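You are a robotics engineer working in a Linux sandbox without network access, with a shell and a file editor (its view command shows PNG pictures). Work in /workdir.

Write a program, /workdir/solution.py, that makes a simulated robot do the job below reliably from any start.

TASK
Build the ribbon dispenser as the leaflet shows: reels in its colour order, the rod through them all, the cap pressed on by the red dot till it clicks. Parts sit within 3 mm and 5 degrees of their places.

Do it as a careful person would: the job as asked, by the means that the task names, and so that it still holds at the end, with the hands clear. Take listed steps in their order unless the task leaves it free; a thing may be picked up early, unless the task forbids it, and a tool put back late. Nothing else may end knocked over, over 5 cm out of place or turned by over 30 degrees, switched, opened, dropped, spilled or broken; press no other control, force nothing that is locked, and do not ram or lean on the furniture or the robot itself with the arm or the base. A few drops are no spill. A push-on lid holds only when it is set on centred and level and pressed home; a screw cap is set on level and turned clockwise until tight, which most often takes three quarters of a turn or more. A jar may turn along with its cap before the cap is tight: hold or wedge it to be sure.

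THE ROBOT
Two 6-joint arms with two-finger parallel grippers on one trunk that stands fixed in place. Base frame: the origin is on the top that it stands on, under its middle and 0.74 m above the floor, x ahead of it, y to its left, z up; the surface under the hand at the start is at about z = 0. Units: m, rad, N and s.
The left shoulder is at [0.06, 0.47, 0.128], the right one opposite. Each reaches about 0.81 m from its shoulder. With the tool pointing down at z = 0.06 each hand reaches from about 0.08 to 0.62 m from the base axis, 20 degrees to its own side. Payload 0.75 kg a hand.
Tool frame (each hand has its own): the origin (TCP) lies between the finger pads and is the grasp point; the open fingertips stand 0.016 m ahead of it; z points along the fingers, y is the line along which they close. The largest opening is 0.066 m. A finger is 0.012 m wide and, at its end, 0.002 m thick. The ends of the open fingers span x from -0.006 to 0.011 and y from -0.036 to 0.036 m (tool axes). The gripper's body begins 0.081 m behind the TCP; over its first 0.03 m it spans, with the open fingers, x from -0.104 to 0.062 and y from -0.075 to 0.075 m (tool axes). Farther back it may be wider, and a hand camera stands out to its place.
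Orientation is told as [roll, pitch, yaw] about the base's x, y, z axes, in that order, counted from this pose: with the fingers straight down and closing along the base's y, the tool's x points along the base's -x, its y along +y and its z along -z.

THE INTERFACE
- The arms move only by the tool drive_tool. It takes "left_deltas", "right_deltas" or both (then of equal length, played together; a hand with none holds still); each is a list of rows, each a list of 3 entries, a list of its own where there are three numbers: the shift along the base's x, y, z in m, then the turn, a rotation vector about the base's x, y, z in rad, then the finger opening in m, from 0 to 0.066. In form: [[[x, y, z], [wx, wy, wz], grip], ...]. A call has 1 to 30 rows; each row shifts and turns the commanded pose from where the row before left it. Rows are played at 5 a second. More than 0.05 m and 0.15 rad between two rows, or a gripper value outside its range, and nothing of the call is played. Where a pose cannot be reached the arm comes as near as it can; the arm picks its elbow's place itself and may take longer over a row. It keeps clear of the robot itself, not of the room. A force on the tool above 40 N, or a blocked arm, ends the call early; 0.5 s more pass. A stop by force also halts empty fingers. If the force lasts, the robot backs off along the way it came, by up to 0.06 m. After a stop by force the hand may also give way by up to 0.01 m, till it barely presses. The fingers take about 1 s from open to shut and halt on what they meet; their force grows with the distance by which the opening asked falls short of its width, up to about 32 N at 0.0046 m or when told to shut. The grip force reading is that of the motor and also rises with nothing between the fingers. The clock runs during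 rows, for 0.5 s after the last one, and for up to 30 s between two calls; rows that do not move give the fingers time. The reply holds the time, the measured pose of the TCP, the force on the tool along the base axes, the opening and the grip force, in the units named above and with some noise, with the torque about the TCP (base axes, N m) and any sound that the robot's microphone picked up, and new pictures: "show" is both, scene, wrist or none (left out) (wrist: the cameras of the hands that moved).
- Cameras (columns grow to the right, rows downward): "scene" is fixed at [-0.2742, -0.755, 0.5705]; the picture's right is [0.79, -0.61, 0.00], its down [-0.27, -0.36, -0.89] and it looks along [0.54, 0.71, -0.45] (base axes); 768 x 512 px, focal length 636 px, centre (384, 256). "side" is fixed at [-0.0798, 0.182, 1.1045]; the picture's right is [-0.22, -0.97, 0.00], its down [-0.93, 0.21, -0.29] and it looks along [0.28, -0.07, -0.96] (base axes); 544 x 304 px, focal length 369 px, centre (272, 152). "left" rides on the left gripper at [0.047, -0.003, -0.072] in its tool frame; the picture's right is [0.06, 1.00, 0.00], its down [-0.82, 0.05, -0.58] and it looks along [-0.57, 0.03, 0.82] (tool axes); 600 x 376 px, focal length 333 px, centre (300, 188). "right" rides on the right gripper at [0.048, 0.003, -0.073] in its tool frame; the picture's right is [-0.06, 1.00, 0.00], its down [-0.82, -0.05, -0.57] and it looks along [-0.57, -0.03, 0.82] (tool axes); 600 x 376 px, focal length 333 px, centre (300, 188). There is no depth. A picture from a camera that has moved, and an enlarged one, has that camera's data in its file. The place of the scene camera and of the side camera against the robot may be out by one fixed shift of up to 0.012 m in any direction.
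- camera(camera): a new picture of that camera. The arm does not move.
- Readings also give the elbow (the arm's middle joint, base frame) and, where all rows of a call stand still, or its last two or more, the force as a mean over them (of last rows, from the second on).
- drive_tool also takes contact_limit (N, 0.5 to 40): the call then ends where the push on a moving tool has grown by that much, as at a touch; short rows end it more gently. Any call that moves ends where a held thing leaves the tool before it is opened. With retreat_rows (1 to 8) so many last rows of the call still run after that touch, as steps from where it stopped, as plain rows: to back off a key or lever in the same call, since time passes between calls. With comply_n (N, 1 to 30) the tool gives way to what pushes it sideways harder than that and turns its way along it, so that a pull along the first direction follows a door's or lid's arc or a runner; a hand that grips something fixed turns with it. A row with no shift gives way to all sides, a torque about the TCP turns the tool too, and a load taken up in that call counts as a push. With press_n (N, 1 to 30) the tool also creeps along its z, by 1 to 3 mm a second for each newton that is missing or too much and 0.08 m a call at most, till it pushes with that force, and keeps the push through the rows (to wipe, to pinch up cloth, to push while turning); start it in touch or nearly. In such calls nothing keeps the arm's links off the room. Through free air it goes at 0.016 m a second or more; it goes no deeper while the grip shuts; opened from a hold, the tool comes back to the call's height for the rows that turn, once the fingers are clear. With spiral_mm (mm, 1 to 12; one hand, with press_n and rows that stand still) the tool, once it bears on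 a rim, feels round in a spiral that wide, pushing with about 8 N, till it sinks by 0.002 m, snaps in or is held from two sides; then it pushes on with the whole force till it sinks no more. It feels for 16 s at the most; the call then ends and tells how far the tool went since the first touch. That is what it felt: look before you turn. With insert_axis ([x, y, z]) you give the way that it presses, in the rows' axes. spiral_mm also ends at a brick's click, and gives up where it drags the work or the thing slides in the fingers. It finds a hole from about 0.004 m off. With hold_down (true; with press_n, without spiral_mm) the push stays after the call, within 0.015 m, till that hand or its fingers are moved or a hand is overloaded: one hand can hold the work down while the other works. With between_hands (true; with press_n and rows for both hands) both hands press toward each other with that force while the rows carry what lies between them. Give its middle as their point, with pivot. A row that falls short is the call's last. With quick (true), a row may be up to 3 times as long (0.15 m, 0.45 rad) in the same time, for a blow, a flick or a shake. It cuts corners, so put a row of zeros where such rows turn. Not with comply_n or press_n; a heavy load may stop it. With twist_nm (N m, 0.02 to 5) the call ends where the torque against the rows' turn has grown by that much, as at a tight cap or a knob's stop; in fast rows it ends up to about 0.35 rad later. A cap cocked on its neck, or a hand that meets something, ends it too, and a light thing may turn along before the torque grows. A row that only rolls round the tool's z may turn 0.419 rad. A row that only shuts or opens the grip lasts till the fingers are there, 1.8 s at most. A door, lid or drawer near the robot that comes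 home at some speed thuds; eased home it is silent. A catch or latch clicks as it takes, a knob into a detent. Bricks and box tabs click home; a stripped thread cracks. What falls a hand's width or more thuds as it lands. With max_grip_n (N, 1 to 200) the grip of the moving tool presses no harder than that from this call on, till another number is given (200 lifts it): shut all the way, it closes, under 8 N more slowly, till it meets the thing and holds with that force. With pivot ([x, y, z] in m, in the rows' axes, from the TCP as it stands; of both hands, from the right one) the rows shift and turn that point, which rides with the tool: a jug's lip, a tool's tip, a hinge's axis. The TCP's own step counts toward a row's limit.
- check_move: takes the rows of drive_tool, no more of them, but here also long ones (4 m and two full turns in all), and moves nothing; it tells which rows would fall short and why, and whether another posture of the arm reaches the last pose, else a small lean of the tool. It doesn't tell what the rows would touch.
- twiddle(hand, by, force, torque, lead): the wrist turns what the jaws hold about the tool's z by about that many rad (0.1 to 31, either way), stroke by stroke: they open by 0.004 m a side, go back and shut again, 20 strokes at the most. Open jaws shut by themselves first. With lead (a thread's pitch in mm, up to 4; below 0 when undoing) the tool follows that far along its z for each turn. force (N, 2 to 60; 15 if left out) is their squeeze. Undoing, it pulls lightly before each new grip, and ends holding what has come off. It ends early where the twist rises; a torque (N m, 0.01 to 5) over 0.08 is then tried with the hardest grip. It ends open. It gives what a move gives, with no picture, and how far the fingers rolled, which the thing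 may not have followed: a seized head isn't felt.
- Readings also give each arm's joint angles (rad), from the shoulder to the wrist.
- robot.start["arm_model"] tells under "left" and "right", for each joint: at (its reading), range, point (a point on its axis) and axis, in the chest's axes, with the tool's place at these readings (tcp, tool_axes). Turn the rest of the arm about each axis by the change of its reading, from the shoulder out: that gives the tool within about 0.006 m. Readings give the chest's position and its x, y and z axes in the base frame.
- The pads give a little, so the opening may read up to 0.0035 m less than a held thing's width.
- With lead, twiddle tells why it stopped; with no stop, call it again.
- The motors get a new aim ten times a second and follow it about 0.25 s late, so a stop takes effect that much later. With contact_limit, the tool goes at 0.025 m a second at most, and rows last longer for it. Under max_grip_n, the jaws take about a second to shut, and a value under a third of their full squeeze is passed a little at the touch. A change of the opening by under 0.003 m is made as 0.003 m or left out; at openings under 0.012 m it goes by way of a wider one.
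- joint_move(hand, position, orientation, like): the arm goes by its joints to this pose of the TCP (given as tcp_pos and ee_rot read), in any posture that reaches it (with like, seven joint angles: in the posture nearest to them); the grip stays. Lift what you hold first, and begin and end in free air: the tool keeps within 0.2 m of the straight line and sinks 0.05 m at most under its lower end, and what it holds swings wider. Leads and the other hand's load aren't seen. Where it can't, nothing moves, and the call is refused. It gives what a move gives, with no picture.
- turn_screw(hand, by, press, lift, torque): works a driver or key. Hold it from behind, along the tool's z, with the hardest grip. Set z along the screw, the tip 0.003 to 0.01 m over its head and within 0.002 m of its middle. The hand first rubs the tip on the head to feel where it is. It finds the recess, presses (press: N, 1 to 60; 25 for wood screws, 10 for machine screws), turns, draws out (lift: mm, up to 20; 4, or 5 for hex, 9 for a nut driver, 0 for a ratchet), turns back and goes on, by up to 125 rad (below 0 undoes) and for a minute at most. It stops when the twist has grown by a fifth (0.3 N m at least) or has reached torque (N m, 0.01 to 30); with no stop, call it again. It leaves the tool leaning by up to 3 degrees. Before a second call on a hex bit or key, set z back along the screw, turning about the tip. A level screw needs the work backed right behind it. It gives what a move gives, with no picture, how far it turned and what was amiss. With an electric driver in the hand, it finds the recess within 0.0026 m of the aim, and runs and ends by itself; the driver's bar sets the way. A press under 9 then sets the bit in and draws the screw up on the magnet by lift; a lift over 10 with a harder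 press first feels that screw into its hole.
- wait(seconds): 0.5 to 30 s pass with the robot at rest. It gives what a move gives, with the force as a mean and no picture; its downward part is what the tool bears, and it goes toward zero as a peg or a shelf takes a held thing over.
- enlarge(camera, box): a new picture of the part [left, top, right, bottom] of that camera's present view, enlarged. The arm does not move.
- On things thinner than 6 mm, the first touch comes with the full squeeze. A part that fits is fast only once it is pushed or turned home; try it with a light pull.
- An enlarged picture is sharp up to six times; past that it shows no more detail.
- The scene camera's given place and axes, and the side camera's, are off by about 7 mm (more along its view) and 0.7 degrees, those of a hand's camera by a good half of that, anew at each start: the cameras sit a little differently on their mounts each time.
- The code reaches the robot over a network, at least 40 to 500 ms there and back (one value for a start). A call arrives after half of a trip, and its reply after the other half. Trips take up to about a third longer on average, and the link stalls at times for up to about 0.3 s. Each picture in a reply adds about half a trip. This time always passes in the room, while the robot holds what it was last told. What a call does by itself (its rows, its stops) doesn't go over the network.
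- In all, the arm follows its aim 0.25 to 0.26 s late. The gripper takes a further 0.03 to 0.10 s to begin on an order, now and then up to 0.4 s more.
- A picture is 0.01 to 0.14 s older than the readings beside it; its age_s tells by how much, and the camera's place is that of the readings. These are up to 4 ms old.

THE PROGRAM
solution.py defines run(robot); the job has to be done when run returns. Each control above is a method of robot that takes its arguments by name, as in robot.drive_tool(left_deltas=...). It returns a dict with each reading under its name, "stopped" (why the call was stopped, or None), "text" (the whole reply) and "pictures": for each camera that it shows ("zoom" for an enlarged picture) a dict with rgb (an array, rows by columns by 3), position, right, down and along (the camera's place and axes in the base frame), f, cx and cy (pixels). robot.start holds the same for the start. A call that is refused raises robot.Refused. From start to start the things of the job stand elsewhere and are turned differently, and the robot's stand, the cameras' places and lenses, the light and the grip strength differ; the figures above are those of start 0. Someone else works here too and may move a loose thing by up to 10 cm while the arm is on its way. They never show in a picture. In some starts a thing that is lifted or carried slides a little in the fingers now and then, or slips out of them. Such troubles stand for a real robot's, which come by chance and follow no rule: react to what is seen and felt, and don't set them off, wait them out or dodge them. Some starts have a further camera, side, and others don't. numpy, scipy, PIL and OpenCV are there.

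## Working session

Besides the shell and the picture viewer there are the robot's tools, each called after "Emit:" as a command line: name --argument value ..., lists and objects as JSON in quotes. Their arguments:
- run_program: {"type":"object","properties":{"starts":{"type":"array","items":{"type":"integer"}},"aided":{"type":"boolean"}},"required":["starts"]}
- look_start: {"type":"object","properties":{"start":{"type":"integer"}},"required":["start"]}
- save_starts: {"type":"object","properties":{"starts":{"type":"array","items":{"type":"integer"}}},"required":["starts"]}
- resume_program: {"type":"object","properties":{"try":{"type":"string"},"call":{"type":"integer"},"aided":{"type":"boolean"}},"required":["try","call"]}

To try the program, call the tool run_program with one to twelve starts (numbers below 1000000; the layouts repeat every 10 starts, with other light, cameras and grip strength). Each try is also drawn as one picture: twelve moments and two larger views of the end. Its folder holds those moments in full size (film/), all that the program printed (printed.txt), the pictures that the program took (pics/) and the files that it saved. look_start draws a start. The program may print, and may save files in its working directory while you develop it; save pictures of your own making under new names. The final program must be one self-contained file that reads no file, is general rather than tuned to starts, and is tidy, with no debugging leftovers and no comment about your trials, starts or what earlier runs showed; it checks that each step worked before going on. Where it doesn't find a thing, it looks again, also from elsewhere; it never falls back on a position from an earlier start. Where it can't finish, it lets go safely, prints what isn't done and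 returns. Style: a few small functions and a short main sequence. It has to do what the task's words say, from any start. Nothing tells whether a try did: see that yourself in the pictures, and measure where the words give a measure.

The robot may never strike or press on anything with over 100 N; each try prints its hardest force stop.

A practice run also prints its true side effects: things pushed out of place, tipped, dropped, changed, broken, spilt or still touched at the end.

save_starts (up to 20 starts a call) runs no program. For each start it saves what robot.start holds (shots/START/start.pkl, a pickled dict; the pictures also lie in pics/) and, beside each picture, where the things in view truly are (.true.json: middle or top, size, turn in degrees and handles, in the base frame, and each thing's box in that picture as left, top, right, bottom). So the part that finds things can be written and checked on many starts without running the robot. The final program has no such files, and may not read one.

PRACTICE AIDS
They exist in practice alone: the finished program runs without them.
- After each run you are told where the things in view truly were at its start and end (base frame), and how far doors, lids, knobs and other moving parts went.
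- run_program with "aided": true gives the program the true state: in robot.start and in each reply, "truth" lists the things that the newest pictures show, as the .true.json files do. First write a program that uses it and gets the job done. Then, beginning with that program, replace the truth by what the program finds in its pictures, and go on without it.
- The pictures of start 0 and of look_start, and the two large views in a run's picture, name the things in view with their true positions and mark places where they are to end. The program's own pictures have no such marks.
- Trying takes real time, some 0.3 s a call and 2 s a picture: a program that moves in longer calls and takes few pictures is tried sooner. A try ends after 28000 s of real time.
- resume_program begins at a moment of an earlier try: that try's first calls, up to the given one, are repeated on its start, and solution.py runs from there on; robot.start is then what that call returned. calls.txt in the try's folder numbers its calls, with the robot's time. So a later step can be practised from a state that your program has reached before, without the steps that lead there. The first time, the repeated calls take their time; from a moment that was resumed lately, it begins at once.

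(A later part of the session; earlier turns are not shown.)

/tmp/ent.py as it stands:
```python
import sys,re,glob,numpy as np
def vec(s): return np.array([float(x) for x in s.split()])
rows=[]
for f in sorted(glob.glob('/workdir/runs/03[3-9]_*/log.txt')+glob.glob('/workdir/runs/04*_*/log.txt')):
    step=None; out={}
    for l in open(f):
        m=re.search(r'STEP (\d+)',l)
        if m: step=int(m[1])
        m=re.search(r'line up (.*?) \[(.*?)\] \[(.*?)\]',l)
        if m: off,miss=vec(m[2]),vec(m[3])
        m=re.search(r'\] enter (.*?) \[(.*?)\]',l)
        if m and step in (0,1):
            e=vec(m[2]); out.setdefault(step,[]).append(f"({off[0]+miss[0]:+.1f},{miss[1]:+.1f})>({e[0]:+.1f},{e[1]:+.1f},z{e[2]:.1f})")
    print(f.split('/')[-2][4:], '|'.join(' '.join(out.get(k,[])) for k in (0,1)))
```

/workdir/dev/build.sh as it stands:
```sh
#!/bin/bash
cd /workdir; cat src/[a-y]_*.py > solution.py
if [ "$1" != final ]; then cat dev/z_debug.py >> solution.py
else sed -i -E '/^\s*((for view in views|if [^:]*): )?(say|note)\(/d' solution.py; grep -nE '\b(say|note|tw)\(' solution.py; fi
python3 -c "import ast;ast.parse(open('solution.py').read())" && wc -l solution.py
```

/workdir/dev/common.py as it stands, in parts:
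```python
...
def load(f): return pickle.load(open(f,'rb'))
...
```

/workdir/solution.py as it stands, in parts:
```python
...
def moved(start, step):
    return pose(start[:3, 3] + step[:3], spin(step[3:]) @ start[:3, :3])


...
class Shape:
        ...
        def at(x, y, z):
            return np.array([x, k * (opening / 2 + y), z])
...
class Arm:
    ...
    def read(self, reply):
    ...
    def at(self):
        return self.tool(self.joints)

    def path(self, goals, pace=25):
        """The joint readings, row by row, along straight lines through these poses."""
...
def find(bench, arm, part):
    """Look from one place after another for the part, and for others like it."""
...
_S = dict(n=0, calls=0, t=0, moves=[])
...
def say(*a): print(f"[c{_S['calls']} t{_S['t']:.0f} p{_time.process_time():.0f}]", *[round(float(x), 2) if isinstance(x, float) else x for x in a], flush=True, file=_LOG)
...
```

Emit:
run_program --starts '[3218,309,6538,4319,1016,6,303,713]'

```text
start 3218: the program ran to its end; ended at 139 s after 77 calls; force stops 0; side effects: none; picture: runs/039_start3218/film.png
truly, at the start (base frame, m): dispenser base middle [0.143, 0.023, 0.018], turned -75.0 degrees; dispenser cheek middle [0.201, -0.144, 0.043], turned -95.0 degrees; dispenser cheek middle [0.195, -0.204, 0.043], turned -95.0 degrees; red satin reel middle [0.23, 0.293, 0.038], turned -90.0 degrees; yellow satin reel middle [0.231, 0.413, 0.038], turned -90.0 degrees; green satin reel middle [0.23, 0.233, 0.038], turned -90.0 degrees; blue satin reel middle [0.231, 0.353, 0.038], turned -90.0 degrees; guide bar middle [0.187, -0.304, 0.024], turned -95.0 degrees; reel rod middle [0.008, 0.249, 0.024], turned -28.0 degrees; red rod cap middle [0.035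, -0.22, 0.02], turned 71.0 degrees; reel cradle middle [0.23, 0.323, 0.008], turned -90.0 degrees; parts board middle [0.192, -0.239, 0.009], turned -95.0 degrees; leaflet middle [0.431, 0.017, 0.133], turned -102.0 degrees; orange overlock cone middle [0.53, 0.505, 0.051], turned -90.0 degrees; rod rest middle [0.007, 0.244, 0.012], turned -117.0 degrees
truly, at the end (base frame, m): dispenser base middle [0.143, 0.021, 0.018], turned -76.0 degrees; dispenser cheek middle [0.133, 0.101, 0.042], turned -76.0 degrees; dispenser cheek middle [0.172, -0.054, 0.042], turned -76.0 degrees; red satin reel middle [0.23, 0.293, 0.038], turned -90.0 degrees; yellow satin reel middle [0.231, 0.413, 0.038], turned -90.0 degrees; green satin reel middle [0.23, 0.233, 0.038], turned -90.0 degrees; blue satin reel middle [0.231, 0.353, 0.038], turned -90.0 degrees; guide bar middle [0.187, -0.304, 0.024], turned -95.0 degrees; reel rod middle [0.008, 0.249, 0.024], turned -28.0 degrees; red rod cap middle [0.035, -0.22, 0.02], turned 71.0 degrees; reel cradle middle [0.23, 0.323, 0.008], turned -90.0 degrees; parts board middle [0.192, -0.239, 0.009], turned -95.0 degrees; orange overlock cone middle [0.53, 0.505, 0.051], turned -90.0 degrees; teal overlock cone middle [0.55, 0.58, 0.051], turned -90.0 degrees; cap rest middle [0.035, -0.22, 0.006], turned -109.0 degrees; rod rest middle [0.007, 0.244, 0.012], turned -117.0 degrees
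Not done: blue reel, green reel, yellow reel, red reel, rod, cap, guide bar

start 309: the program ran to its end; ended at 187 s after 91 calls; force stops 0; side effects: none; picture: runs/039_start309/film.png
truly, at the start (base frame, m): dispenser base middle [0.206, 0.063, 0.018], turned -101.0 degrees; dispenser cheek middle [0.268, -0.128, 0.043], turned -123.0 degrees; dispenser cheek middle [0.236, -0.178, 0.043], turned -123.0 degrees; red satin reel middle [0.236, 0.311, 0.038], turned -104.0 degrees; yellow satin reel middle [0.265, 0.427, 0.038], turned -104.0 degrees; green satin reel middle [0.222, 0.252, 0.038], turned -104.0 degrees; blue satin reel middle [0.25, 0.369, 0.038], turned -104.0 degrees; guide bar middle [0.182, -0.262, 0.024], turned -123.0 degrees; reel rod middle [0.058, 0.201, 0.024], turned 23.0 degrees; red rod cap middle [0.062, -0.232, 0.02], turned 58.0 degrees; reel cradle middle [0.243, 0.34, 0.008], turned -104.0 degrees; leaflet middle [0.452, 0.094, 0.133], turned -88.0 degrees; parts board middle [0.217, -0.208, 0.009], turned -123.0 degrees; rod rest middle [0.061, 0.197, 0.012], turned -67.0 degrees; orange overlock cone middle [0.53, 0.505, 0.051], turned -90.0 degrees
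truly, at the end (base frame, m): dispenser base middle [0.206, 0.062, 0.018], turned -101.0 degrees; dispenser cheek middle [0.201, -0.019, 0.042], turned -100.0 degrees; dispenser cheek middle [0.23, 0.139, 0.042], turned -101.0 degrees; red satin reel middle [0.236, 0.311, 0.038], turned -104.0 degrees; yellow satin reel middle [0.265, 0.427, 0.038], turned -104.0 degrees; green satin reel middle [0.222, 0.252, 0.038], turned -104.0 degrees; blue satin reel middle [0.25, 0.369, 0.038], turned -104.0 degrees; guide bar middle [0.182, -0.262, 0.024], turned -123.0 degrees; reel rod middle [0.058, 0.201, 0.024], turned 23.0 degrees; red rod cap middle [0.062, -0.232, 0.02], turned 58.0 degrees; reel cradle middle [0.243, 0.34, 0.008], turned -104.0 degrees; parts board middle [0.217, -0.208, 0.009], turned -123.0 degrees; orange overlock cone middle [0.53, 0.505, 0.051], turned -90.0 degrees; cap rest middle [0.062, -0.232, 0.006], turned -122.0 degrees; teal overlock cone middle [0.55, 0.58, 0.051], turned -90.0 degrees; rod rest middle [0.061, 0.197, 0.012], turned -67.0 degrees
Not done: blue reel, green reel, yellow reel, red reel, rod, cap, guide bar

start 6538: the program ran to its end; ended at 172 s after 92 calls; force stops 0; side effects: none; picture: runs/039_start6538/film.png
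truly, at the start (base frame, m): dispenser base middle [0.143, 0.023, 0.018], turned -75.0 degrees; dispenser cheek middle [0.201, -0.144, 0.043], turned -95.0 degrees; dispenser cheek middle [0.195, -0.204, 0.043], turned -95.0 degrees; red satin reel middle [0.23, 0.293, 0.038], turned -90.0 degrees; yellow satin reel middle [0.231, 0.413, 0.038], turned -90.0 degrees; green satin reel middle [0.23, 0.233, 0.038], turned -90.0 degrees; blue satin reel middle [0.231, 0.353, 0.038], turned -90.0 degrees; guide bar middle [0.187, -0.304, 0.024], turned -95.0 degrees; reel rod middle [0.008, 0.249, 0.024], turned -28.0 degrees; red rod cap middle [0.035, -0.22, 0.02], turned 71.0 degrees; orange overlock cone middle [0.53, 0.505, 0.051], turned -90.0 degrees; reel cradle middle [0.23, 0.323, 0.008], turned -90.0 degrees; teal overlock cone middle [0.55, 0.58, 0.051], turned -90.0 degrees; parts board middle [0.192, -0.239, 0.009], turned -95.0 degrees
truly, at the end (base frame, m): dispenser base middle [0.143, 0.023, 0.018], turned -76.0 degrees; dispenser cheek middle [0.172, -0.053, 0.042], turned -77.0 degrees; dispenser cheek middle [0.133, 0.103, 0.042], turned -77.0 degrees; red satin reel middle [0.23, 0.293, 0.038], turned -90.0 degrees; yellow satin reel middle [0.231, 0.413, 0.038], turned -90.0 degrees; green satin reel middle [0.23, 0.233, 0.038], turned -90.0 degrees; blue satin reel middle [0.231, 0.353, 0.038], turned -90.0 degrees; guide bar middle [0.187, -0.304, 0.024], turned -95.0 degrees; reel rod middle [0.008, 0.249, 0.024], turned -28.0 degrees; red rod cap middle [0.035, -0.22, 0.02], turned 71.0 degrees; reel cradle middle [0.23, 0.323, 0.008], turned -90.0 degrees; parts board middle [0.192, -0.24, 0.009], turned -95.0 degrees; orange overlock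 cone middle [0.53, 0.505, 0.051], turned -90.0 degrees; teal overlock cone middle [0.55, 0.58, 0.051], turned -90.0 degrees; cap rest middle [0.035, -0.22, 0.006], turned -109.0 degrees; rod rest middle [0.007, 0.244, 0.012], turned -117.0 degrees
Not done: blue reel, green reel, yellow reel, red reel, rod, cap, guide bar

start 4319: the program ran to its end; ended at 215 s after 106 calls; force stops 0; side effects: none; picture: runs/039_start4319/film.png
truly, at the start (base frame, m): dispenser base middle [0.206, 0.063, 0.018], turned -101.0 degrees; dispenser cheek middle [0.268, -0.128, 0.043], turned -123.0 degrees; dispenser cheek middle [0.236, -0.178, 0.043], turned -123.0 degrees; red satin reel middle [0.236, 0.311, 0.038], turned -104.0 degrees; yellow satin reel middle [0.265, 0.427, 0.038], turned -104.0 degrees; green satin reel middle [0.222, 0.252, 0.038], turned -104.0 degrees; blue satin reel middle [0.25, 0.369, 0.038], turned -104.0 degrees; guide bar middle [0.182, -0.262, 0.024], turned -123.0 degrees; reel rod middle [0.058, 0.201, 0.024], turned 23.0 degrees; red rod cap middle [0.062, -0.232, 0.02], turned 58.0 degrees; reel cradle middle [0.243, 0.34, 0.008], turned -104.0 degrees; parts board middle [0.217, -0.208, 0.009], turned -123.0 degrees; leaflet middle [0.452, 0.094, 0.133], turned -88.0 degrees; orange overlock cone middle [0.53, 0.505, 0.051], turned -90.0 degrees; rod rest middle [0.061, 0.197, 0.012], turned -67.0 degrees
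truly, at the end (base frame, m): dispenser base middle [0.204, 0.061, 0.018], turned -102.0 degrees; dispenser cheek middle [0.197, -0.019, 0.042], turned -103.0 degrees; dispenser cheek middle [0.231, 0.137, 0.042], turned -103.0 degrees; red satin reel middle [0.236, 0.311, 0.038], turned -104.0 degrees; yellow satin reel middle [0.265, 0.427, 0.038], turned -104.0 degrees; green satin reel middle [0.222, 0.252, 0.038], turned -104.0 degrees; blue satin reel middle [0.25, 0.369, 0.038], turned -104.0 degrees; guide bar middle [0.182, -0.262, 0.024], turned -123.0 degrees; reel rod middle [0.058, 0.201, 0.024], turned 23.0 degrees; red rod cap middle [0.062, -0.232, 0.02], turned 58.0 degrees; reel cradle middle [0.243, 0.34, 0.008], turned -104.0 degrees; parts board middle [0.217, -0.208, 0.009], turned -123.0 degrees; orange overlock cone middle [0.53, 0.505, 0.051], turned -90.0 degrees; cap rest middle [0.062, -0.232, 0.006], turned -122.0 degrees; rod rest middle [0.061, 0.197, 0.012], turned -67.0 degrees; teal overlock cone middle [0.55, 0.58, 0.051], turned -90.0 degrees
Not done: blue reel, green reel, yellow reel, red reel, rod, cap, guide bar

start 1016: the program ran to its end; ended at 195 s after 111 calls; force stops 0; side effects: none; picture: runs/039_start1016/film.png
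truly, at the start (base frame, m): dispenser base middle [0.181, 0.062, 0.018], turned -87.0 degrees; dispenser cheek middle [0.186, -0.1, 0.043], turned -91.0 degrees; dispenser cheek middle [0.184, -0.16, 0.043], turned -91.0 degrees; red satin reel middle [0.189, 0.317, 0.038], turned -101.0 degrees; yellow satin reel middle [0.211, 0.435, 0.038], turned -101.0 degrees; green satin reel middle [0.177, 0.258, 0.038], turned -101.0 degrees; blue satin reel middle [0.2, 0.376, 0.038], turned -101.0 degrees; guide bar middle [0.183, -0.26, 0.024], turned -91.0 degrees; reel rod middle [0.01, 0.242, 0.024], turned 7.0 degrees; red rod cap middle [0.098, -0.172, 0.02], turned 127.0 degrees; leaflet middle [0.433, 0.012, 0.133], turned -108.0 degrees; parts board middle [0.184, -0.195, 0.009], turned -91.0 degrees; reel cradle middle [0.194, 0.347, 0.008], turned -101.0 degrees; cap rest middle [0.098, -0.172, 0.006], turned -53.0 degrees; orange overlock cone middle [0.53, 0.505, 0.051], turned -90.0 degrees; rod rest middle [0.011, 0.237, 0.012], turned -83.0 degrees
truly, at the end (base frame, m): dispenser base middle [0.181, 0.062, 0.018], turned -87.0 degrees; dispenser cheek middle [0.195, -0.018, 0.042], turned -88.0 degrees; dispenser cheek middle [0.187, 0.142, 0.042], turned -87.0 degrees; red satin reel middle [0.189, 0.317, 0.038], turned -101.0 degrees; yellow satin reel middle [0.211, 0.435, 0.038], turned -101.0 degrees; green satin reel middle [0.177, 0.258, 0.038], turned -101.0 degrees; blue satin reel middle [0.2, 0.376, 0.038], turned -101.0 degrees; guide bar middle [0.182, -0.26, 0.024], turned -91.0 degrees; reel rod middle [0.01, 0.242, 0.024], turned 7.0 degrees; red rod cap middle [0.098, -0.172, 0.02], turned 127.0 degrees; reel cradle middle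 [0.194, 0.347, 0.008], turned -101.0 degrees; orange overlock cone middle [0.53, 0.505, 0.051], turned -90.0 degrees; parts board middle [0.183, -0.195, 0.009], turned -91.0 degrees; teal overlock cone middle [0.55, 0.58, 0.051], turned -90.0 degrees; rod rest middle [0.011, 0.237, 0.012], turned -83.0 degrees; cap rest middle [0.098, -0.172, 0.006], turned -53.0 degrees
Not done: blue reel, green reel, yellow reel, red reel, rod, cap, guide bar

start 6: the program ran to its end; ended at 162 s after 85 calls; force stops 0; side effects: none; picture: runs/039_start6/film.png
truly, at the start (base frame, m): dispenser base middle [0.181, 0.062, 0.018], turned -87.0 degrees; dispenser cheek middle [0.186, -0.1, 0.043], turned -91.0 degrees; dispenser cheek middle [0.184, -0.16, 0.043], turned -91.0 degrees; red satin reel middle [0.188, 0.317, 0.038], turned -101.0 degrees; yellow satin reel middle [0.211, 0.435, 0.038], turned -101.0 degrees; green satin reel middle [0.177, 0.258, 0.038], turned -101.0 degrees; blue satin reel middle [0.2, 0.376, 0.038], turned -101.0 degrees; guide bar middle [0.183, -0.26, 0.024], turned -91.0 degrees; reel rod middle [0.01, 0.242, 0.024], turned 7.0 degrees; red rod cap middle [0.098, -0.172, 0.02], turned 127.0 degrees; reel cradle middle [0.194, 0.347, 0.008], turned -101.0 degrees; orange overlock cone middle [0.53, 0.505, 0.051], turned -90.0 degrees; parts board middle [0.184, -0.195, 0.009], turned -91.0 degrees; teal overlock cone middle [0.55, 0.58, 0.051], turned -90.0 degrees
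truly, at the end (base frame, m): dispenser base middle [0.181, 0.061, 0.018], turned -87.0 degrees; dispenser cheek middle [0.195, -0.018, 0.042], turned -87.0 degrees; dispenser cheek middle [0.187, 0.142, 0.042], turned -88.0 degrees; red satin reel middle [0.188, 0.317, 0.038], turned -101.0 degrees; yellow satin reel middle [0.211, 0.435, 0.038], turned -101.0 degrees; green satin reel middle [0.177, 0.258, 0.038], turned -101.0 degrees; blue satin reel middle [0.2, 0.376, 0.038], turned -101.0 degrees; guide bar middle [0.183, -0.26, 0.024], turned -91.0 degrees; reel rod middle [0.01, 0.242, 0.024], turned 7.0 degrees; red rod cap middle [0.098, -0.172, 0.02], turned 127.0 degrees; reel cradle middle [0.194, 0.347, 0.008], turned -101.0 degrees; orange overlock cone middle [0.53, 0.505, 0.051], turned -90.0 degrees; parts board middle [0.184, -0.195, 0.009], turned -91.0 degrees; teal overlock cone middle [0.55, 0.58, 0.051], turned -90.0 degrees; cap rest middle [0.098, -0.172, 0.006], turned -53.0 degrees; rod rest middle [0.011, 0.237, 0.012], turned -83.0 degrees
Not done: blue reel, green reel, yellow reel, red reel, rod, cap, guide bar

start 303: the program ran to its end; ended at 140 s after 73 calls; force stops 0; side effects: none; picture: runs/039_start303/film.png
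truly, at the start (base frame, m): dispenser base middle [0.176, -0.06, 0.018], turned -63.0 degrees; dispenser cheek middle [0.262, -0.234, 0.043], turned -106.0 degrees; dispenser cheek middle [0.245, -0.292, 0.043], turned -106.0 degrees; red satin reel middle [0.162, 0.17, 0.038], turned -104.0 degrees; yellow satin reel middle [0.191, 0.287, 0.038], turned -104.0 degrees; green satin reel middle [0.147, 0.112, 0.038], turned -104.0 degrees; blue satin reel middle [0.176, 0.228, 0.038], turned -104.0 degrees; guide bar middle [0.217, -0.388, 0.024], turned -106.0 degrees; reel rod middle [0.003, 0.222, 0.024], turned -32.0 degrees; red rod cap middle [0.1, -0.238, 0.02], turned 82.0 degrees; leaflet middle [0.427, -0.042, 0.133], turned -92.0 degrees; reel cradle middle [0.169, 0.199, 0.008], turned -104.0 degrees; parts board middle [0.236, -0.325, 0.009], turned -106.0 degrees; cap rest middle [0.1, -0.238, 0.006], turned -98.0 degrees; rod rest middle [0.002, 0.218, 0.012], turned -122.0 degrees; orange overlock cone middle [0.53, 0.405, 0.051], turned -90.0 degrees
truly, at the end (base frame, m): dispenser base middle [0.175, -0.061, 0.018], turned -63.0 degrees; dispenser cheek middle [0.147, 0.015, 0.042], turned -63.0 degrees; dispenser cheek middle [0.221, -0.127, 0.042], turned -64.0 degrees; red satin reel middle [0.162, 0.17, 0.038], turned -104.0 degrees; yellow satin reel middle [0.191, 0.287, 0.038], turned -104.0 degrees; green satin reel middle [0.147, 0.112, 0.038], turned -104.0 degrees; blue satin reel middle [0.176, 0.228, 0.038], turned -104.0 degrees; guide bar middle [0.217, -0.388, 0.024], turned -106.0 degrees; reel rod middle [0.003, 0.222, 0.024], turned -32.0 degrees; red rod cap middle [0.1, -0.238, 0.02], turned 82.0 degrees; parts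 board middle [0.235, -0.325, 0.009], turned -106.0 degrees; orange overlock cone middle [0.53, 0.405, 0.051], turned -90.0 degrees; cap rest middle [0.1, -0.238, 0.006], turned -98.0 degrees; reel cradle middle [0.169, 0.199, 0.008], turned -104.0 degrees; teal overlock cone middle [0.55, 0.48, 0.051], turned -90.0 degrees; rod rest middle [0.002, 0.218, 0.012], turned -122.0 degrees
Not done: blue reel, green reel, yellow reel, red reel, rod, cap, guide bar

start 713: the program ran to its end; ended at 179 s after 86 calls; force stops 0; side effects: none; picture: runs/039_start713/film.png
truly, at the start (base frame, m): dispenser base middle [0.176, -0.06, 0.018], turned -63.0 degrees; dispenser cheek middle [0.262, -0.234, 0.043], turned -106.0 degrees; dispenser cheek middle [0.245, -0.292, 0.043], turned -106.0 degrees; red satin reel middle [0.162, 0.17, 0.038], turned -104.0 degrees; yellow satin reel middle [0.191, 0.287, 0.038], turned -104.0 degrees; green satin reel middle [0.147, 0.112, 0.038], turned -104.0 degrees; blue satin reel middle [0.176, 0.228, 0.038], turned -104.0 degrees; guide bar middle [0.217, -0.388, 0.024], turned -106.0 degrees; reel rod middle [0.003, 0.222, 0.024], turned -32.0 degrees; red rod cap middle [0.1, -0.238, 0.02], turned 82.0 degrees; leaflet middle [0.427, -0.042, 0.133], turned -92.0 degrees; reel cradle middle [0.169, 0.199, 0.008], turned -104.0 degrees; orange overlock cone middle [0.53, 0.405, 0.051], turned -90.0 degrees; teal overlock cone middle [0.55, 0.48, 0.051], turned -90.0 degrees; cap rest middle [0.1, -0.238, 0.006], turned -98.0 degrees; parts board middle [0.236, -0.325, 0.009], turned -106.0 degrees
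truly, at the end (base frame, m): dispenser base middle [0.175, -0.061, 0.018], turned -63.0 degrees; dispenser cheek middle [0.22, -0.128, 0.042], turned -63.0 degrees; dispenser cheek middle [0.147, 0.015, 0.042], turned -63.0 degrees; red satin reel middle [0.162, 0.17, 0.038], turned -104.0 degrees; yellow satin reel middle [0.191, 0.287, 0.038], turned -104.0 degrees; green satin reel middle [0.147, 0.112, 0.038], turned -104.0 degrees; blue satin reel middle [0.176, 0.228, 0.038], turned -104.0 degrees; guide bar middle [0.217, -0.388, 0.024], turned -106.0 degrees; reel rod middle [0.003, 0.222, 0.024], turned -32.0 degrees; red rod cap middle [0.1, -0.238, 0.02], turned 82.0 degrees; parts board middle [0.235, -0.325, 0.009], turned -106.0 degrees; orange overlock cone middle [0.53, 0.405, 0.051], turned -90.0 degrees; cap rest middle [0.1, -0.238, 0.006], turned -98.0 degrees; reel cradle middle [0.169, 0.199, 0.008], turned -104.0 degrees; teal overlock cone middle [0.55, 0.48, 0.051], turned -90.0 degrees; rod rest middle [0.002, 0.218, 0.012], turned -122.0 degrees
Not done: blue reel, green reel, yellow reel, red reel, rod, cap, guide bar
```

```bash
cd /workdir; python /tmp/ent.py | tail -0; sed -i 's/03\[3-9\]_/039_/' /tmp/ent.py; python /tmp/ent.py; grep -h "TROUBLE" runs/039_*/log.txt; for s in 4319 1016; do grep -E "line up|enter|lower|placed" runs/039_start$s/log.txt | cut -c1-150; echo; done
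```

```text
start1016 (-1.5,+0.2)>(+0.6,-0.1,z3.0)|(+1.1,-0.2)>(-0.6,+0.5,z2.7)
start303 (-0.8,+0.2)>(+1.8,-0.8,z3.9)|(+1.2,-0.5)>(-0.6,-0.4,z3.1)
start309 (-1.4,+0.6)>(+1.6,-0.1,z0.4)|(+1.5,+0.0)>(-1.2,-0.1,z3.8)
start3218 (-1.7,+0.3)>(+1.2,-0.1,z3.9)|(+1.0,+0.0)>(-0.6,+0.3,z4.7)
start4319 (-0.6,-0.7)>(-0.2,-0.6,z11.1) (-1.6,-0.2)>(+0.4,+0.1,z4.1)|(+0.3,-0.5)>(-0.9,+0.0,z3.1)
start6 (-1.3,-0.6)>(+1.5,-0.0,z0.0)|(+1.1,-0.5)>(-1.1,+0.7,z3.5)
start6538 (-0.6,+0.1)>(+0.3,+0.1,z6.9)|(+1.5,+0.5)>(-0.7,+0.5,z7.6) (+0.9,+0.3)>(+0.2,+0.1,z5.2)
start713 (-0.8,-0.4)>(+1.6,-0.6,z3.3)|(+1.3,-0.3)>(-0.5,-0.1,z3.4)
[c35 t77 p6] line up cheek [-2.  0. 22.] [0.2  0.93 0.8  0.09 0.23 0.15] in hand [  -2.46    0.09   -1.92 -176.32   -0.13   33.13]
[c44 t94 p6] line up cheek [-1.  0. 13.] [ 1.21 -0.12 -6.04  0.11  1.58  0.57] in hand [  -2.26    0.04   -1.94 -176.72    0.57   30.81]
[c49 t102 p7] line up cheek [-1.  0. 13.] [-1.01  0.2   0.68  0.39 -2.07 -0.13] in hand [  -2.48    0.07   -1.91 -175.9     0.27   33.27]
[c58 t118 p7] line up cheek [-1.  0. 13.] [ 0.38 -0.66 -2.46 -0.31  0.54  0.75] in hand [  -2.31    0.     -1.9  -176.39    1.54   32.6 ]
[c59 t122 p7] enter cheek [-0.25 -0.6  11.1   0.23  0.54  0.26] [ -3.6 -14.1  -3.5]
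[c60 t122 p7] entered cheek [-0.64 -0.61 11.4   0.09  0.38  0.23] in hand [  -2.35    0.01   -1.89 -176.43    1.37   32.79]
[c67 t134 p7] line up cheek [-1.  0. 13.] [-0.57 -0.22 -0.04  0.08  0.28  0.26] in hand [  -2.29   -0.01   -1.89 -176.49    1.51   32.48]
[c68 t138 p7] enter cheek [0.36 0.1  4.07 0.07 0.05 0.12] [ -4.2 -14.1  -3. ]
[c69 t138 p8] entered cheek [-0.34  0.03  4.67  0.36  0.9   0.84] in hand [  -2.33   -0.02   -1.89 -176.52    2.39   31.51]
[c70 t141 p8] lower [-0.73  0.76  4.87  0.24  0.23  0.05] [ -5.4 -18.2  -2.8]
[c71 t143 p8] lower [-0.49  0.6   1.47  0.18  0.12 -0.04] [0.2 1.3 0. ]
[c72 t145 p8] lower [-0.49  0.67  0.67  0.18  0.35  0.09] [2.6 7.4 2.4]
[c73 t148 p8] lower [-0.58  0.63  0.58  0.3   0.52  0.17] [-1.1 -7.1  0. ]
[c79 t158 p8] placed cheek 0.97 [-0.6   0.01 -0.71 -0.14  0.51  0.15]
[c94 t189 p10] line up cheek [ 2.  0. 22.] [-0.89 -0.73  0.1   0.1  -0.05  0.13] in hand [  -1.84    0.01   -3.19 -176.7    -0.28   33.32]
[c96 t192 p10] line up cheek [ 1.  0. 13.] [-0.71 -0.45  0.42  0.05  0.08  0.26] in hand [  -1.82    0.     -3.2  -176.67   -0.19   33.36]
[c97 t195 p10] enter cheek [-0.87  0.02  3.14 -0.07 -0.09  0.09] [ 1.8  4.6 -0.5]
[c98 t195 p11] entered cheek [-0.59 -0.16  2.97 -0.55 -0.52  0.07] in hand [ -1.78   0.01  -3.23 176.6    0.45 -33.64]
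[c99 t198 p11] lower [ 0.01 -0.04  0.23  0.03  0.01 -0.13] [1.3 1.8 0.3]
[c103 t205 p11] placed cheek 0.9 [-0.47  0.42 -0.58 -0.15  0.13  0.33]

[c35 t67 p8] line up cheek [-2.  0. 22.] [ 0.63  0.09 -0.49  0.18 -0.74 -0.72] in hand [  -0.91    0.06   -3.37 -176.49    0.63   32.8 ]
[c44 t81 p9] line up cheek [-1.  0. 13.] [-1.92 -0.2   2.52  0.2   0.29  0.1 ] in hand [  -0.93    0.07   -3.37 -176.36    0.4    32.85]
[c53 t94 p10] line up cheek [-1.  0. 13.] [ 0.76  0.06  0.46 -0.08  0.18  0.92] in hand [  -0.85    0.02   -3.35 -176.6     1.75   32.38]
[c61 t106 p10] line up cheek [-1.  0. 13.] [-0.51  0.18  0.11  0.03 -0.22 -0.23] in hand [  -0.89    0.03   -3.35 -176.44    1.27   32.64]
[c62 t109 p10] enter cheek [ 0.63 -0.05  2.99  0.03  0.06  0.24] [0.4 4.5 0.2]
[c63 t109 p12] entered cheek [ 0.48  0.15  2.96  0.02  1.57 -0.05] in hand [  -0.88    0.01   -3.34 -176.55    1.28   31.36]
[c64 t112 p12] lower [ 0.18 -0.31  2.01  0.03  0.36  0.  ] [ -3.  -14.1  -2.6]
[c65 t114 p12] lower [-0.63  0.23  0.03  0.03  0.25 -0.11] [ 5.  15.9  4.8]
[c73 t126 p12] placed cheek 0.93 [-0.24  0.09 -0.63  0.11  0.28  0.1 ]
[c95 t166 p15] line up cheek [ 2.  0. 22.] [-0.09 -1.4   1.   -0.1  -0.12  0.17] in hand [  -0.42    0.09   -3.66 -176.31    0.11   33.35]
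[c100 t173 p16] line up cheek [ 1.  0. 13.] [ 0.09 -0.23 -0.11 -0.19 -0.09  0.11] in hand [  -0.35    0.08   -3.7  -176.45    0.17   33.23]
[c101 t176 p16] enter cheek [-0.59  0.48  2.67 -0.09  0.03 -0.1 ] [ 0.6  0.2 -1.7]
[c102 t176 p16] entered cheek [ 0.11  0.12  2.83  0.28 -0.06  0.38] in hand [  -0.39    0.11   -3.73 -176.24    1.19   33.28]
[c103 t179 p16] lower [-0.5  -0.17 -0.18  0.11  0.06  0.16] [2.3 2.4 4.2]
[c107 t184 p17] placed cheek 0.9 [-0.44  0.07 -0.4   0.05  0.22 -0.15]
```

```bash
cd /workdir; for s in 6538 713; do awk '/STEP 2/,/STEP 3/' runs/038_start$s/log.txt | grep -E "sight|line up|enter|lower|placed" | cut -c1-130; echo; done
```

```text
[c118 t215 p15] #45 sight [2.8 3.7 0.5 0.5 0.  0.2] ['BASE 0.95/328 [-0.1  0.   0.3  0.3 -0.  -0. ]', 'CHEEK 0.95/84', 'CHEEK 1.00
[c121 t219 p15] #46 sight [-0.1 -1.6 -0.3 -0.1  0.2  0. ] ['BASE 0.97/329 [-0.   0.1  0.3  0.4  0.1 -0. ]', 'CHEEK 0.95/106', 'CHE
[c143 t263 p20] #52 sight [-0.2 -1.1  2.9 -0.1  0.6 -0.1] ['BASE 0.96/215 [-0.  -0.   0.2  0.1  0.1  0. ]', 'CHEEK 0.00/0', 'CHEEK
[c146 t267 p22] #54 sight [-0.1 -0.4 -0.1 -0.1 -0.2  0.3] ['BASE 0.86/226 [ 0.  0. -0.  0. -0. -0.]', 'CHEEK 0.00/0', 'CHEEK 0.00/
[c146 t267 p22] line up blue reel [-3.  0. 22.] [-0.29  0.66  0.22  0.22  0.45 -0.24] in hand [  -1.39   -0.03    3.61   -0.54 -16
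[c151 t276 p23] #56 sight [ 0.2  0.3 -0.2 -0.1 -0.2 -0. ] ['BASE 0.84/220 [ 0.  0. -0.  0. -0. -0.]', 'CHEEK 0.00/0', 'CHEEK 0.00/
[c151 t276 p23] line up blue reel [ 0.  0. 11.] [ 0.15 -0.01 -0.59  0.03  0.03  0.29] in hand [  -1.38   -0.02    3.58   -0.64 -16
[c152 t280 p23] enter blue reel [-0.77 -0.87  1.18 -0.07  0.04 -0.16] [ 0.4 -3.7  1.1]
[c153 t280 p25] #58 sight [-0.2  0.2  0.2  0.1  0.2  0. ] ['BASE 0.82/196 [ 0.1  0.  -0.1  0.1 -0.2 -0. ]', 'CHEEK 0.00/0', 'CHEEK
[c153 t280 p25] entered blue reel [-0.79 -0.99  1.22 -0.13 -0.1  -0.16] in hand [  -1.36   -0.01    3.58   -0.67 -164.84    0.07]
[c154 t284 p25] lower [-0.42  0.16 -0.48 -0.02 -0.1  -0.14] [-0.6  4.1 -0.6]
[c159 t291 p25] #60 sight [-0.   0.1 -0.1 -0.   0.  -0.3] ['BASE 0.98/207 [ 0.5  0.3  0.4  0.3  0.4 -0.3]', 'CHEEK 0.00/0', 'CHEEK
[c159 t291 p25] placed blue reel 0.94 [-0.99  0.19 -0.1  -0.08 -0.01  0.19]

[c80 t171 p26] #31 sight [4.1 6.6 0.6 0.6 0.1 0.1] ['BASE 0.91/328 [-0.1  0.   0.3  0.1  0.  -0. ]', 'CHEEK 0.84/86', 'CHEEK 0.99/
[c83 t176 p26] #32 sight [ 0.6 -2.   0.4 -0.2  0.1 -0.1] ['BASE 0.95/336 [ 0.   0.1  0.3  0.2  0.2 -0. ]', 'CHEEK 0.77/96', 'CHEEK
[c103 t223 p34] #38 sight [-0.2 -2.5  2.9 -0.9  0.1 -0. ] ['BASE 0.90/132 [-0.1 -0.1  0.2  0.   0.1  0.1]', 'CHEEK 0.00/0', 'CHEEK
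[c105 t227 p34] #40 sight [-0.5  1.6  1.1  0.8  1.2 -0.2] ['BASE 0.90/177 [-0.2 -0.   0.3  0.   0.3  0. ]', 'CHEEK 0.00/0', 'CHEEK
[c105 t227 p34] line up blue reel [-3.  0. 22.] [-2.08  0.17  0.71 -0.77 -1.12  0.17] in hand [  -1.27   -0.01    3.92    0.05 -15
[c109 t233 p34] #42 sight [ 0.6 -0.5  0.6 -0.2  0.3 -0.2] ['BASE 0.90/166 [-0.  -0.   0.1 -0.   0.1 -0. ]', 'CHEEK 0.00/0', 'CHEEK
[c109 t233 p34] line up blue reel [ 0.  0. 11.] [-0.32  0.08 -0.72  0.11 -0.35 -0.09] in hand [  -1.26   -0.01    3.93    0.06 -15
[c110 t236 p34] enter blue reel [-1.99 -0.19  0.91 -0.04  0.05 -0.12] [-1.9  8.2 -1.9]
[c111 t236 p35] #44 sight [ 0.1  0.1 -0.3 -0.1 -0.2  0.1] ['BASE 0.76/167 [ 0.1  0.  -0.2  0.1 -0.3 -0. ]', 'CHEEK 0.00/0', 'CHEEK
[c111 t236 p35] entered blue reel [-1.97 -0.41  1.06  0.02  0.32 -0.14] in hand [  -1.25   -0.      3.95   -0.01 -159.56   -0.01]
[c112 t240 p35] lower [ 0.02 -0.7   1.14 -0.1  -0.08 -0.17] [ 0.1 -0.6  0. ]
[c113 t241 p35] lower [-0.45  0.56  0.22  0.01 -0.08 -0.01] [ 0.3  3.3 -0.6]
[c118 t249 p36] #46 sight [ 0.5 -0.5 -1.  -0.2 -0.7 -0.2] ['BASE 0.95/158 [ 0.4  0.5  0.3  0.4  0.1 -0.3]', 'CHEEK 0.00/0', 'CHEEK
[c118 t249 p36] placed blue reel 0.91 [-0.68  0.25  0.03 -0.18 -0.17  0.58]
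```

```bash
cd /workdir; dev/build.sh; cp runs/038_start511/state4.pkl dev/resume.pkl
```

```text
1447 solution.py
```

Emit:
resume_program --try "038_start511" --call 167

```text
start 511: the program ran to its end; ended at 707 s after 263 calls; force stops 0; side effects: none; picture: runs/040_start511/film.png
truly, at the start (base frame, m): dispenser base middle [0.183, -0.087, 0.018], turned -89.0 degrees; dispenser cheek middle [0.308, -0.195, 0.043], turned -88.0 degrees; dispenser cheek middle [0.31, -0.255, 0.043], turned -88.0 degrees; red satin reel middle [0.168, 0.205, 0.038], turned -99.0 degrees; yellow satin reel middle [0.186, 0.324, 0.038], turned -99.0 degrees; green satin reel middle [0.159, 0.146, 0.038], turned -99.0 degrees; blue satin reel middle [0.177, 0.264, 0.038], turned -99.0 degrees; guide bar middle [0.313, -0.355, 0.024], turned -88.0 degrees; reel rod middle [0.022, 0.214, 0.024], turned 8.0 degrees; red rod cap middle [0.024, -0.224, 0.02], turned 115.0 degrees; parts board middle [0.311, -0.29, 0.009], turned -88.0 degrees; leaflet middle [0.417, 0.077, 0.133], turned -93.0 degrees; reel cradle middle [0.172, 0.235, 0.008], turned -99.0 degrees; orange overlock cone middle [0.53, 0.405, 0.051], turned -90.0 degrees; teal overlock cone middle [0.55, 0.48, 0.051], turned -90.0 degrees
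truly, at the end (base frame, m): dispenser base middle [0.183, -0.091, 0.018], turned -89.0 degrees; dispenser cheek middle [0.193, -0.17, 0.042], turned -89.0 degrees; dispenser cheek middle [0.192, -0.01, 0.042], turned -89.0 degrees; red satin reel middle [0.192, -0.032, 0.048], turned -89.0 degrees; yellow satin reel middle [0.193, -0.07, 0.048], turned -89.0 degrees; green satin reel middle [0.193, -0.11, 0.048], turned -89.0 degrees; blue satin reel middle [0.194, -0.151, 0.048], turned -89.0 degrees; guide bar middle [0.144, -0.091, 0.027], turned -89.0 degrees; reel rod middle [0.193, -0.084, 0.048], turned 0.0 degrees; red rod cap middle [0.194, -0.189, 0.048], turned 1.0 degrees; parts board middle [0.311, -0.29, 0.009], turned -88.0 degrees; reel cradle middle [0.171, 0.235, 0.008], turned -100.0 degrees; orange overlock cone middle [0.53, 0.405, 0.051], turned -90.0 degrees; teal overlock cone middle [0.55, 0.48, 0.051], turned -90.0 degrees; cap rest middle [0.023, -0.224, 0.006], turned -65.0 degrees; rod rest middle [0.023, 0.21, 0.012], turned -82.0 degrees
Done.
```

```bash
cd /workdir; rm dev/resume.pkl; grep -E "yellow|TROUBLE" runs/040_start511/log.txt | cut -c1-170 | tail -12; for s in 037_start305 038_start5425; do grep -B6 -A6 TROUBLE runs/$s/log.txt | cut -c1-260; echo; done
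```

```text
[c172 t297 p2] #1 pick yellow reel [ 3.7  1.8  4.4 -0.1  0.3  0.7] z 41.0 ['REEL 0.93/359 [-6.3  1.8  2.9 -0.1  0.3  0.7]']
[c183 t320 p7] #3 measure yellow reel [ -0.8   0.1 -12.3   0.1 -13.   -0.4] ['REEL 0.40/424 [-0.6  0.1 -3.1  0.   3.9 -0.4]']
[c183 t320 p14] #4 measure yellow reel [ -2.5  -0.  -13.1  -0.  -19.5   0.3] ['REEL 0.95/410 [ -3.1  -0.    4.1  -0.  -11.    0.3]']
[c186 t336 p15] #6 measure yellow reel [-0.1  0.   0.1 -0.  -0.   0. ] ['REEL 0.96/409 [-0.1  0.   0.1 -0.  -0.   0. ]']
[c186 t336 p15] line up yellow reel [ 0.  0. 22.] [ 0.46 -0.69 -2.27  0.43 -0.21  0.44] in hand [   7.9    -0.     14.27   -0.5  -179.47    0.04]
[c189 t340 p18] #8 measure yellow reel [ 0.  0.  0. -0. -0.  0.] ['REEL 0.95/409 [ 0.  0.  0. -0. -0.  0.]']
[c189 t340 p18] line up yellow reel [ 0.  0. 11.] [ 0.19 -0.31 -0.56 -0.13  0.15 -0.06] in hand [   7.9     0.     14.26   -0.52 -179.5     0.04]
[c190 t346 p18] enter yellow reel [ 0.08 -0.09  1.67 -0.13 -0.08 -0.03] [ 0.   2.9 -1.6]
[c191 t346 p21] #10 measure yellow reel [-0.  -0.   0.  -0.   0.1 -0. ] ['REEL 0.94/409 [-0.  -0.   0.  -0.   0.1 -0. ]']
[c191 t346 p21] entered yellow reel [-0.14 -0.13  1.72 -0.21 -0.04 -0.08] in hand [   7.93   -0.     14.25   -0.5  -179.44    0.04]
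[c198 t359 p22] #12 measure yellow reel [-0.4 -0.   0.1 -0.1 -0.1  0.1] ['REEL 0.96/293 [-0.4 -0.   0.1 -0.1 -0.1  0.1]']
[c198 t359 p22] placed yellow reel 0.96 [-0.44 -0.02  0.15 -0.06 -0.08  0.11]
[c328 t541 p61] #136 cap ['CAP 0.85/37 [-0.3  0.1 -0.   0.  -0.9 -3.8]']
[c329 t541 p61] hold (4, 0, 12.5) 20 0 margin 10
[c333 t551 p65] #137 pick cap [-4.4  1.1 -1.4 -0.2  0.2 91. ] z 18.5 ['CAP 0.99/62 [ 1.1  4.4 -1.4 -0.   0.3  1. ]']
[c334 t551 p66] hold (4, 0, 12.5) 20 0 margin 10
[c340 t567 p66] #138 pick cap [ 2.7 -1.1 -1.1 -0.2 -0.3  0.4] z 17.4 ['CAP 0.95/81 [ 2.7 -1.1 -1.1 -0.2 -0.3  0.4]']
[c345 t575 p66]   << drive_tool {'right hand out of reach, approached as far as the arm can': "row 5 (row 5: the arm would meet the robot's body; short by 0.011 m and 0.0 rad)"}
[c345 t575 p66] TROUBLE cap a move was cut short: out of reach
[c350 t582 p66]    unreachable right hand would fall short: row 3, 5, 6, 7 (row 3: the arm would meet the robot's body; short by 0.012 m and 0.0 rad; another posture of the arm reaches the last pose)
[c351 t582 p66]    unreachable right hand would fall short: row 5 (row 5: the arm would meet the robot's body; short by 0.006 m and 0.0 rad; another posture of the arm reaches the last pose)
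[c352 t582 p67] hold (4, 0, 12.5) 10 0 margin 10
[c355 t586 p67] #139 pick cap [ 0.2 -0.2  0.5 -0.2  0.1 -0.2] z 17.9 ['CAP 0.92/77 [ 0.2 -0.2  0.5 -0.2  0.1 -0.2]']
[c364 t601 p67] grip 21.0 [-0.2   0.68  0.68 -0.06 -0.06  0.12]
[c370 t613 p67] #140 sight [-0.  -0.4  0.9 -0.4  0.1 -0.4] ['BASE 1.00/4 [-0.4 -0.1  0.3 -0.1  0.2 -0.1]', 'CHEEK 0.00/0', 'CHEEK 1.00/78', 'REEL 0.00/0', 'REEL 1.00/16', 'REEL 0.98/110', 'REEL 1.00/166']

[c299 t512 p45] #124 cap ['CAP 0.95/38 [ 2.3  0.1  0.   0.  -0.9 -1.1]']
[c300 t512 p45] hold (4, 0, 12.5) 20 0 margin 10
[c304 t522 p49] #125 pick cap [-0.4  1.7 -0.1 -0.1  0.2 90. ] z 19.6 ['CAP 1.00/67 [ 1.7  0.4 -0.1  0.1  0.2 -0. ]']
[c305 t522 p49] hold (4, 0, 12.5) 20 0 margin 10
[c309 t536 p50] #126 pick cap [ 1.7 -0.9 -0.3  0.  -0.1 -0.2] z 19.3 ['CAP 0.92/86 [ 1.7 -0.9 -0.3  0.  -0.1 -0.2]']
[c312 t541 p50]   << drive_tool {'right hand out of reach, approached as far as the arm can': "row 5 (row 5: the arm would meet the robot's body; short by 0.009 m and 0.0 rad)"}
[c312 t541 p50] TROUBLE cap a move was cut short: out of reach
[c317 t547 p50]    unreachable right hand would fall short: row 3, 5, 6, 7, 8 (row 3: the arm would meet the robot's body; short by 0.011 m and 0.0 rad; another posture of the arm reaches the last pose)
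[c318 t547 p50]    unreachable right hand would fall short: row 5 (row 5: the arm would meet the robot's body; short by 0.006 m and 0.0 rad; another posture of the arm reaches the last pose)
[c319 t547 p50] hold (4, 0, 12.5) 10 0 margin 10
[c322 t552 p54] #127 pick cap [-0.  -0.2  0.6 -0.1 -0.1  0.3] z 20.0 ['CAP 0.89/81 [-0.  -0.2  0.6 -0.1 -0.1  0.3]']
[c327 t565 p54] grip 20.9 [-0.17  0.26  0.79 -0.14 -0.17 -0.11]
[c332 t576 p54] #128 sight [-0.5  0.1  0.5 -0.8  0.1 -0. ] ['BASE 0.98/10 [-1.2  0.1  0.3  0.2  0.2  0.1]', 'CHEEK 0.00/0', 'CHEEK 0.99/76', 'REEL 0.00/0', 'REEL 1.00/7', 'REEL 0.99/80', 'REEL 1.00/171']
```

```bash
cd /workdir; python - <<'E'
import pickle,numpy as np,types,os
os.makedirs('/tmp/w',exist_ok=True); os.chdir('/tmp/w')
src=open('/workdir/solution.py').read(); g={'__name__':'__main__'}; exec(src,g)
st=pickle.load(open('/workdir/runs/038_start511/state4.pkl','rb'))
M=pickle.load(open('/workdir/runs/038_start511/moves.pkl','rb'))
m=[m for m in M if m['call']==218][0]
a=g['Arm'].__new__(g['Arm']); a.__dict__.update(st['arms']['left']); a.joints,a.errors=m['q'],m['err']
goal=a.at@g['shift'](z=-60); e=g['eased'](a,goal); print(g['gap'](goal,e), a.path([e],15)[:,2])
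a.joints=a.path([e])[-1]; goal=g['raised'](a.at); e=g['eased'](a,goal); print(g['gap'](goal,e), a.path([e])[:,2])
E
cat dev/t_drop2.py | head -40; grep -l "not where it was\|is not found" runs/0[23]*/printed.txt | head
```

```text
(3.1776437161565096e-14, 8.0) [0.64 0.66 0.68 0.7  0.71 0.71]
(2.842170943040401e-14, 1.661529897271968e-16) [0.71 0.64]

_pick0 = pick
def pick(bench, arm, part):
    _pick0(bench, arm, part)
    robot = arm.robot
    seed = int(abs(robot.start['left_tcp_pos'][0]) * 1e4) + int(abs(robot.start['right_tcp_pos'][0]) * 1e4)
    rng = _S.setdefault('rng', np.random.default_rng(seed))
    chance = {'cheek': 0.2, 'cap': 0.0, 'rod': 1, 'guide bar': 1}.get(part.name, 0.6)
    if not getattr(part, 'tested', False) and rng.random() < chance:
        arm.move(moved(arm.at, rng.normal(size=6) * [2, 2, 2, 1.5, 1.5, 1.5] * RADIANS), free=False)
        arm.fingers(min(OPEN, part.width + 5)); robot.wait(seconds=1); arm.fingers(0)
        part.tested = True
        raise Trouble("TEST DROP")
    part.tested = True
runs/021_start37/printed.txt
runs/021_start46/printed.txt
runs/026_start42/printed.txt
runs/026_start48/printed.txt
runs/033_start111/printed.txt
runs/033_start112/printed.txt
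runs/034_start127/printed.txt
runs/036_start10/printed.txt
runs/036_start127/printed.txt
runs/036_start6/printed.txt
```

```bash
cd /workdir; cat > dev/t_moved.py <<'E'

def _rng(robot):
    seed = int(abs(robot.start['left_tcp_pos'][0]) * 1e4) + int(abs(robot.start['right_tcp_pos'][0]) * 1e4)
    return _S.setdefault('rng', np.random.default_rng(seed))
def _push(rng, at, ok):
    for _ in range(200):
        a, d = rng.uniform(0, 2 * np.pi), rng.uniform(20, 100)
        step = np.r_[d * np.cos(a), d * np.sin(a), 0, 0, 0, np.radians(rng.uniform(-15, 15))]
        if ok(moved(at, step)): return step
    return np.zeros(6)
_pick0 = pick
def pick(bench, arm, part):
    rng = _rng(arm.robot); first = not getattr(part, 'tested', False); part.tested = True
    if first and rng.random() < 0.4:
        if part.pose is None: find(bench, arm, part)
        step = _push(rng, part.pose, lambda T: 30 < T[0, 3] < 320 and abs(T[1, 3]) > 130 and np.linalg.norm(T[:2, 3] - arm.pivots[0][:2]) > 180)
        say('TEST MOVE', part.name, step); part.pose = moved(part.pose, step)
    _pick0(bench, arm, part)
    if first and rng.random() < 0.3:
        step = _push(rng, bench.base, lambda T: 140 < T[0, 3] < 215 and -90 < T[1, 3] < 65)
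        say('TEST MOVE base', part.name, step); bench.base = moved(bench.base, step); bench.level = moved(bench.level, step)
E
dev/build.sh; cat dev/t_moved.py >> solution.py
```

```text
1447 solution.py
```

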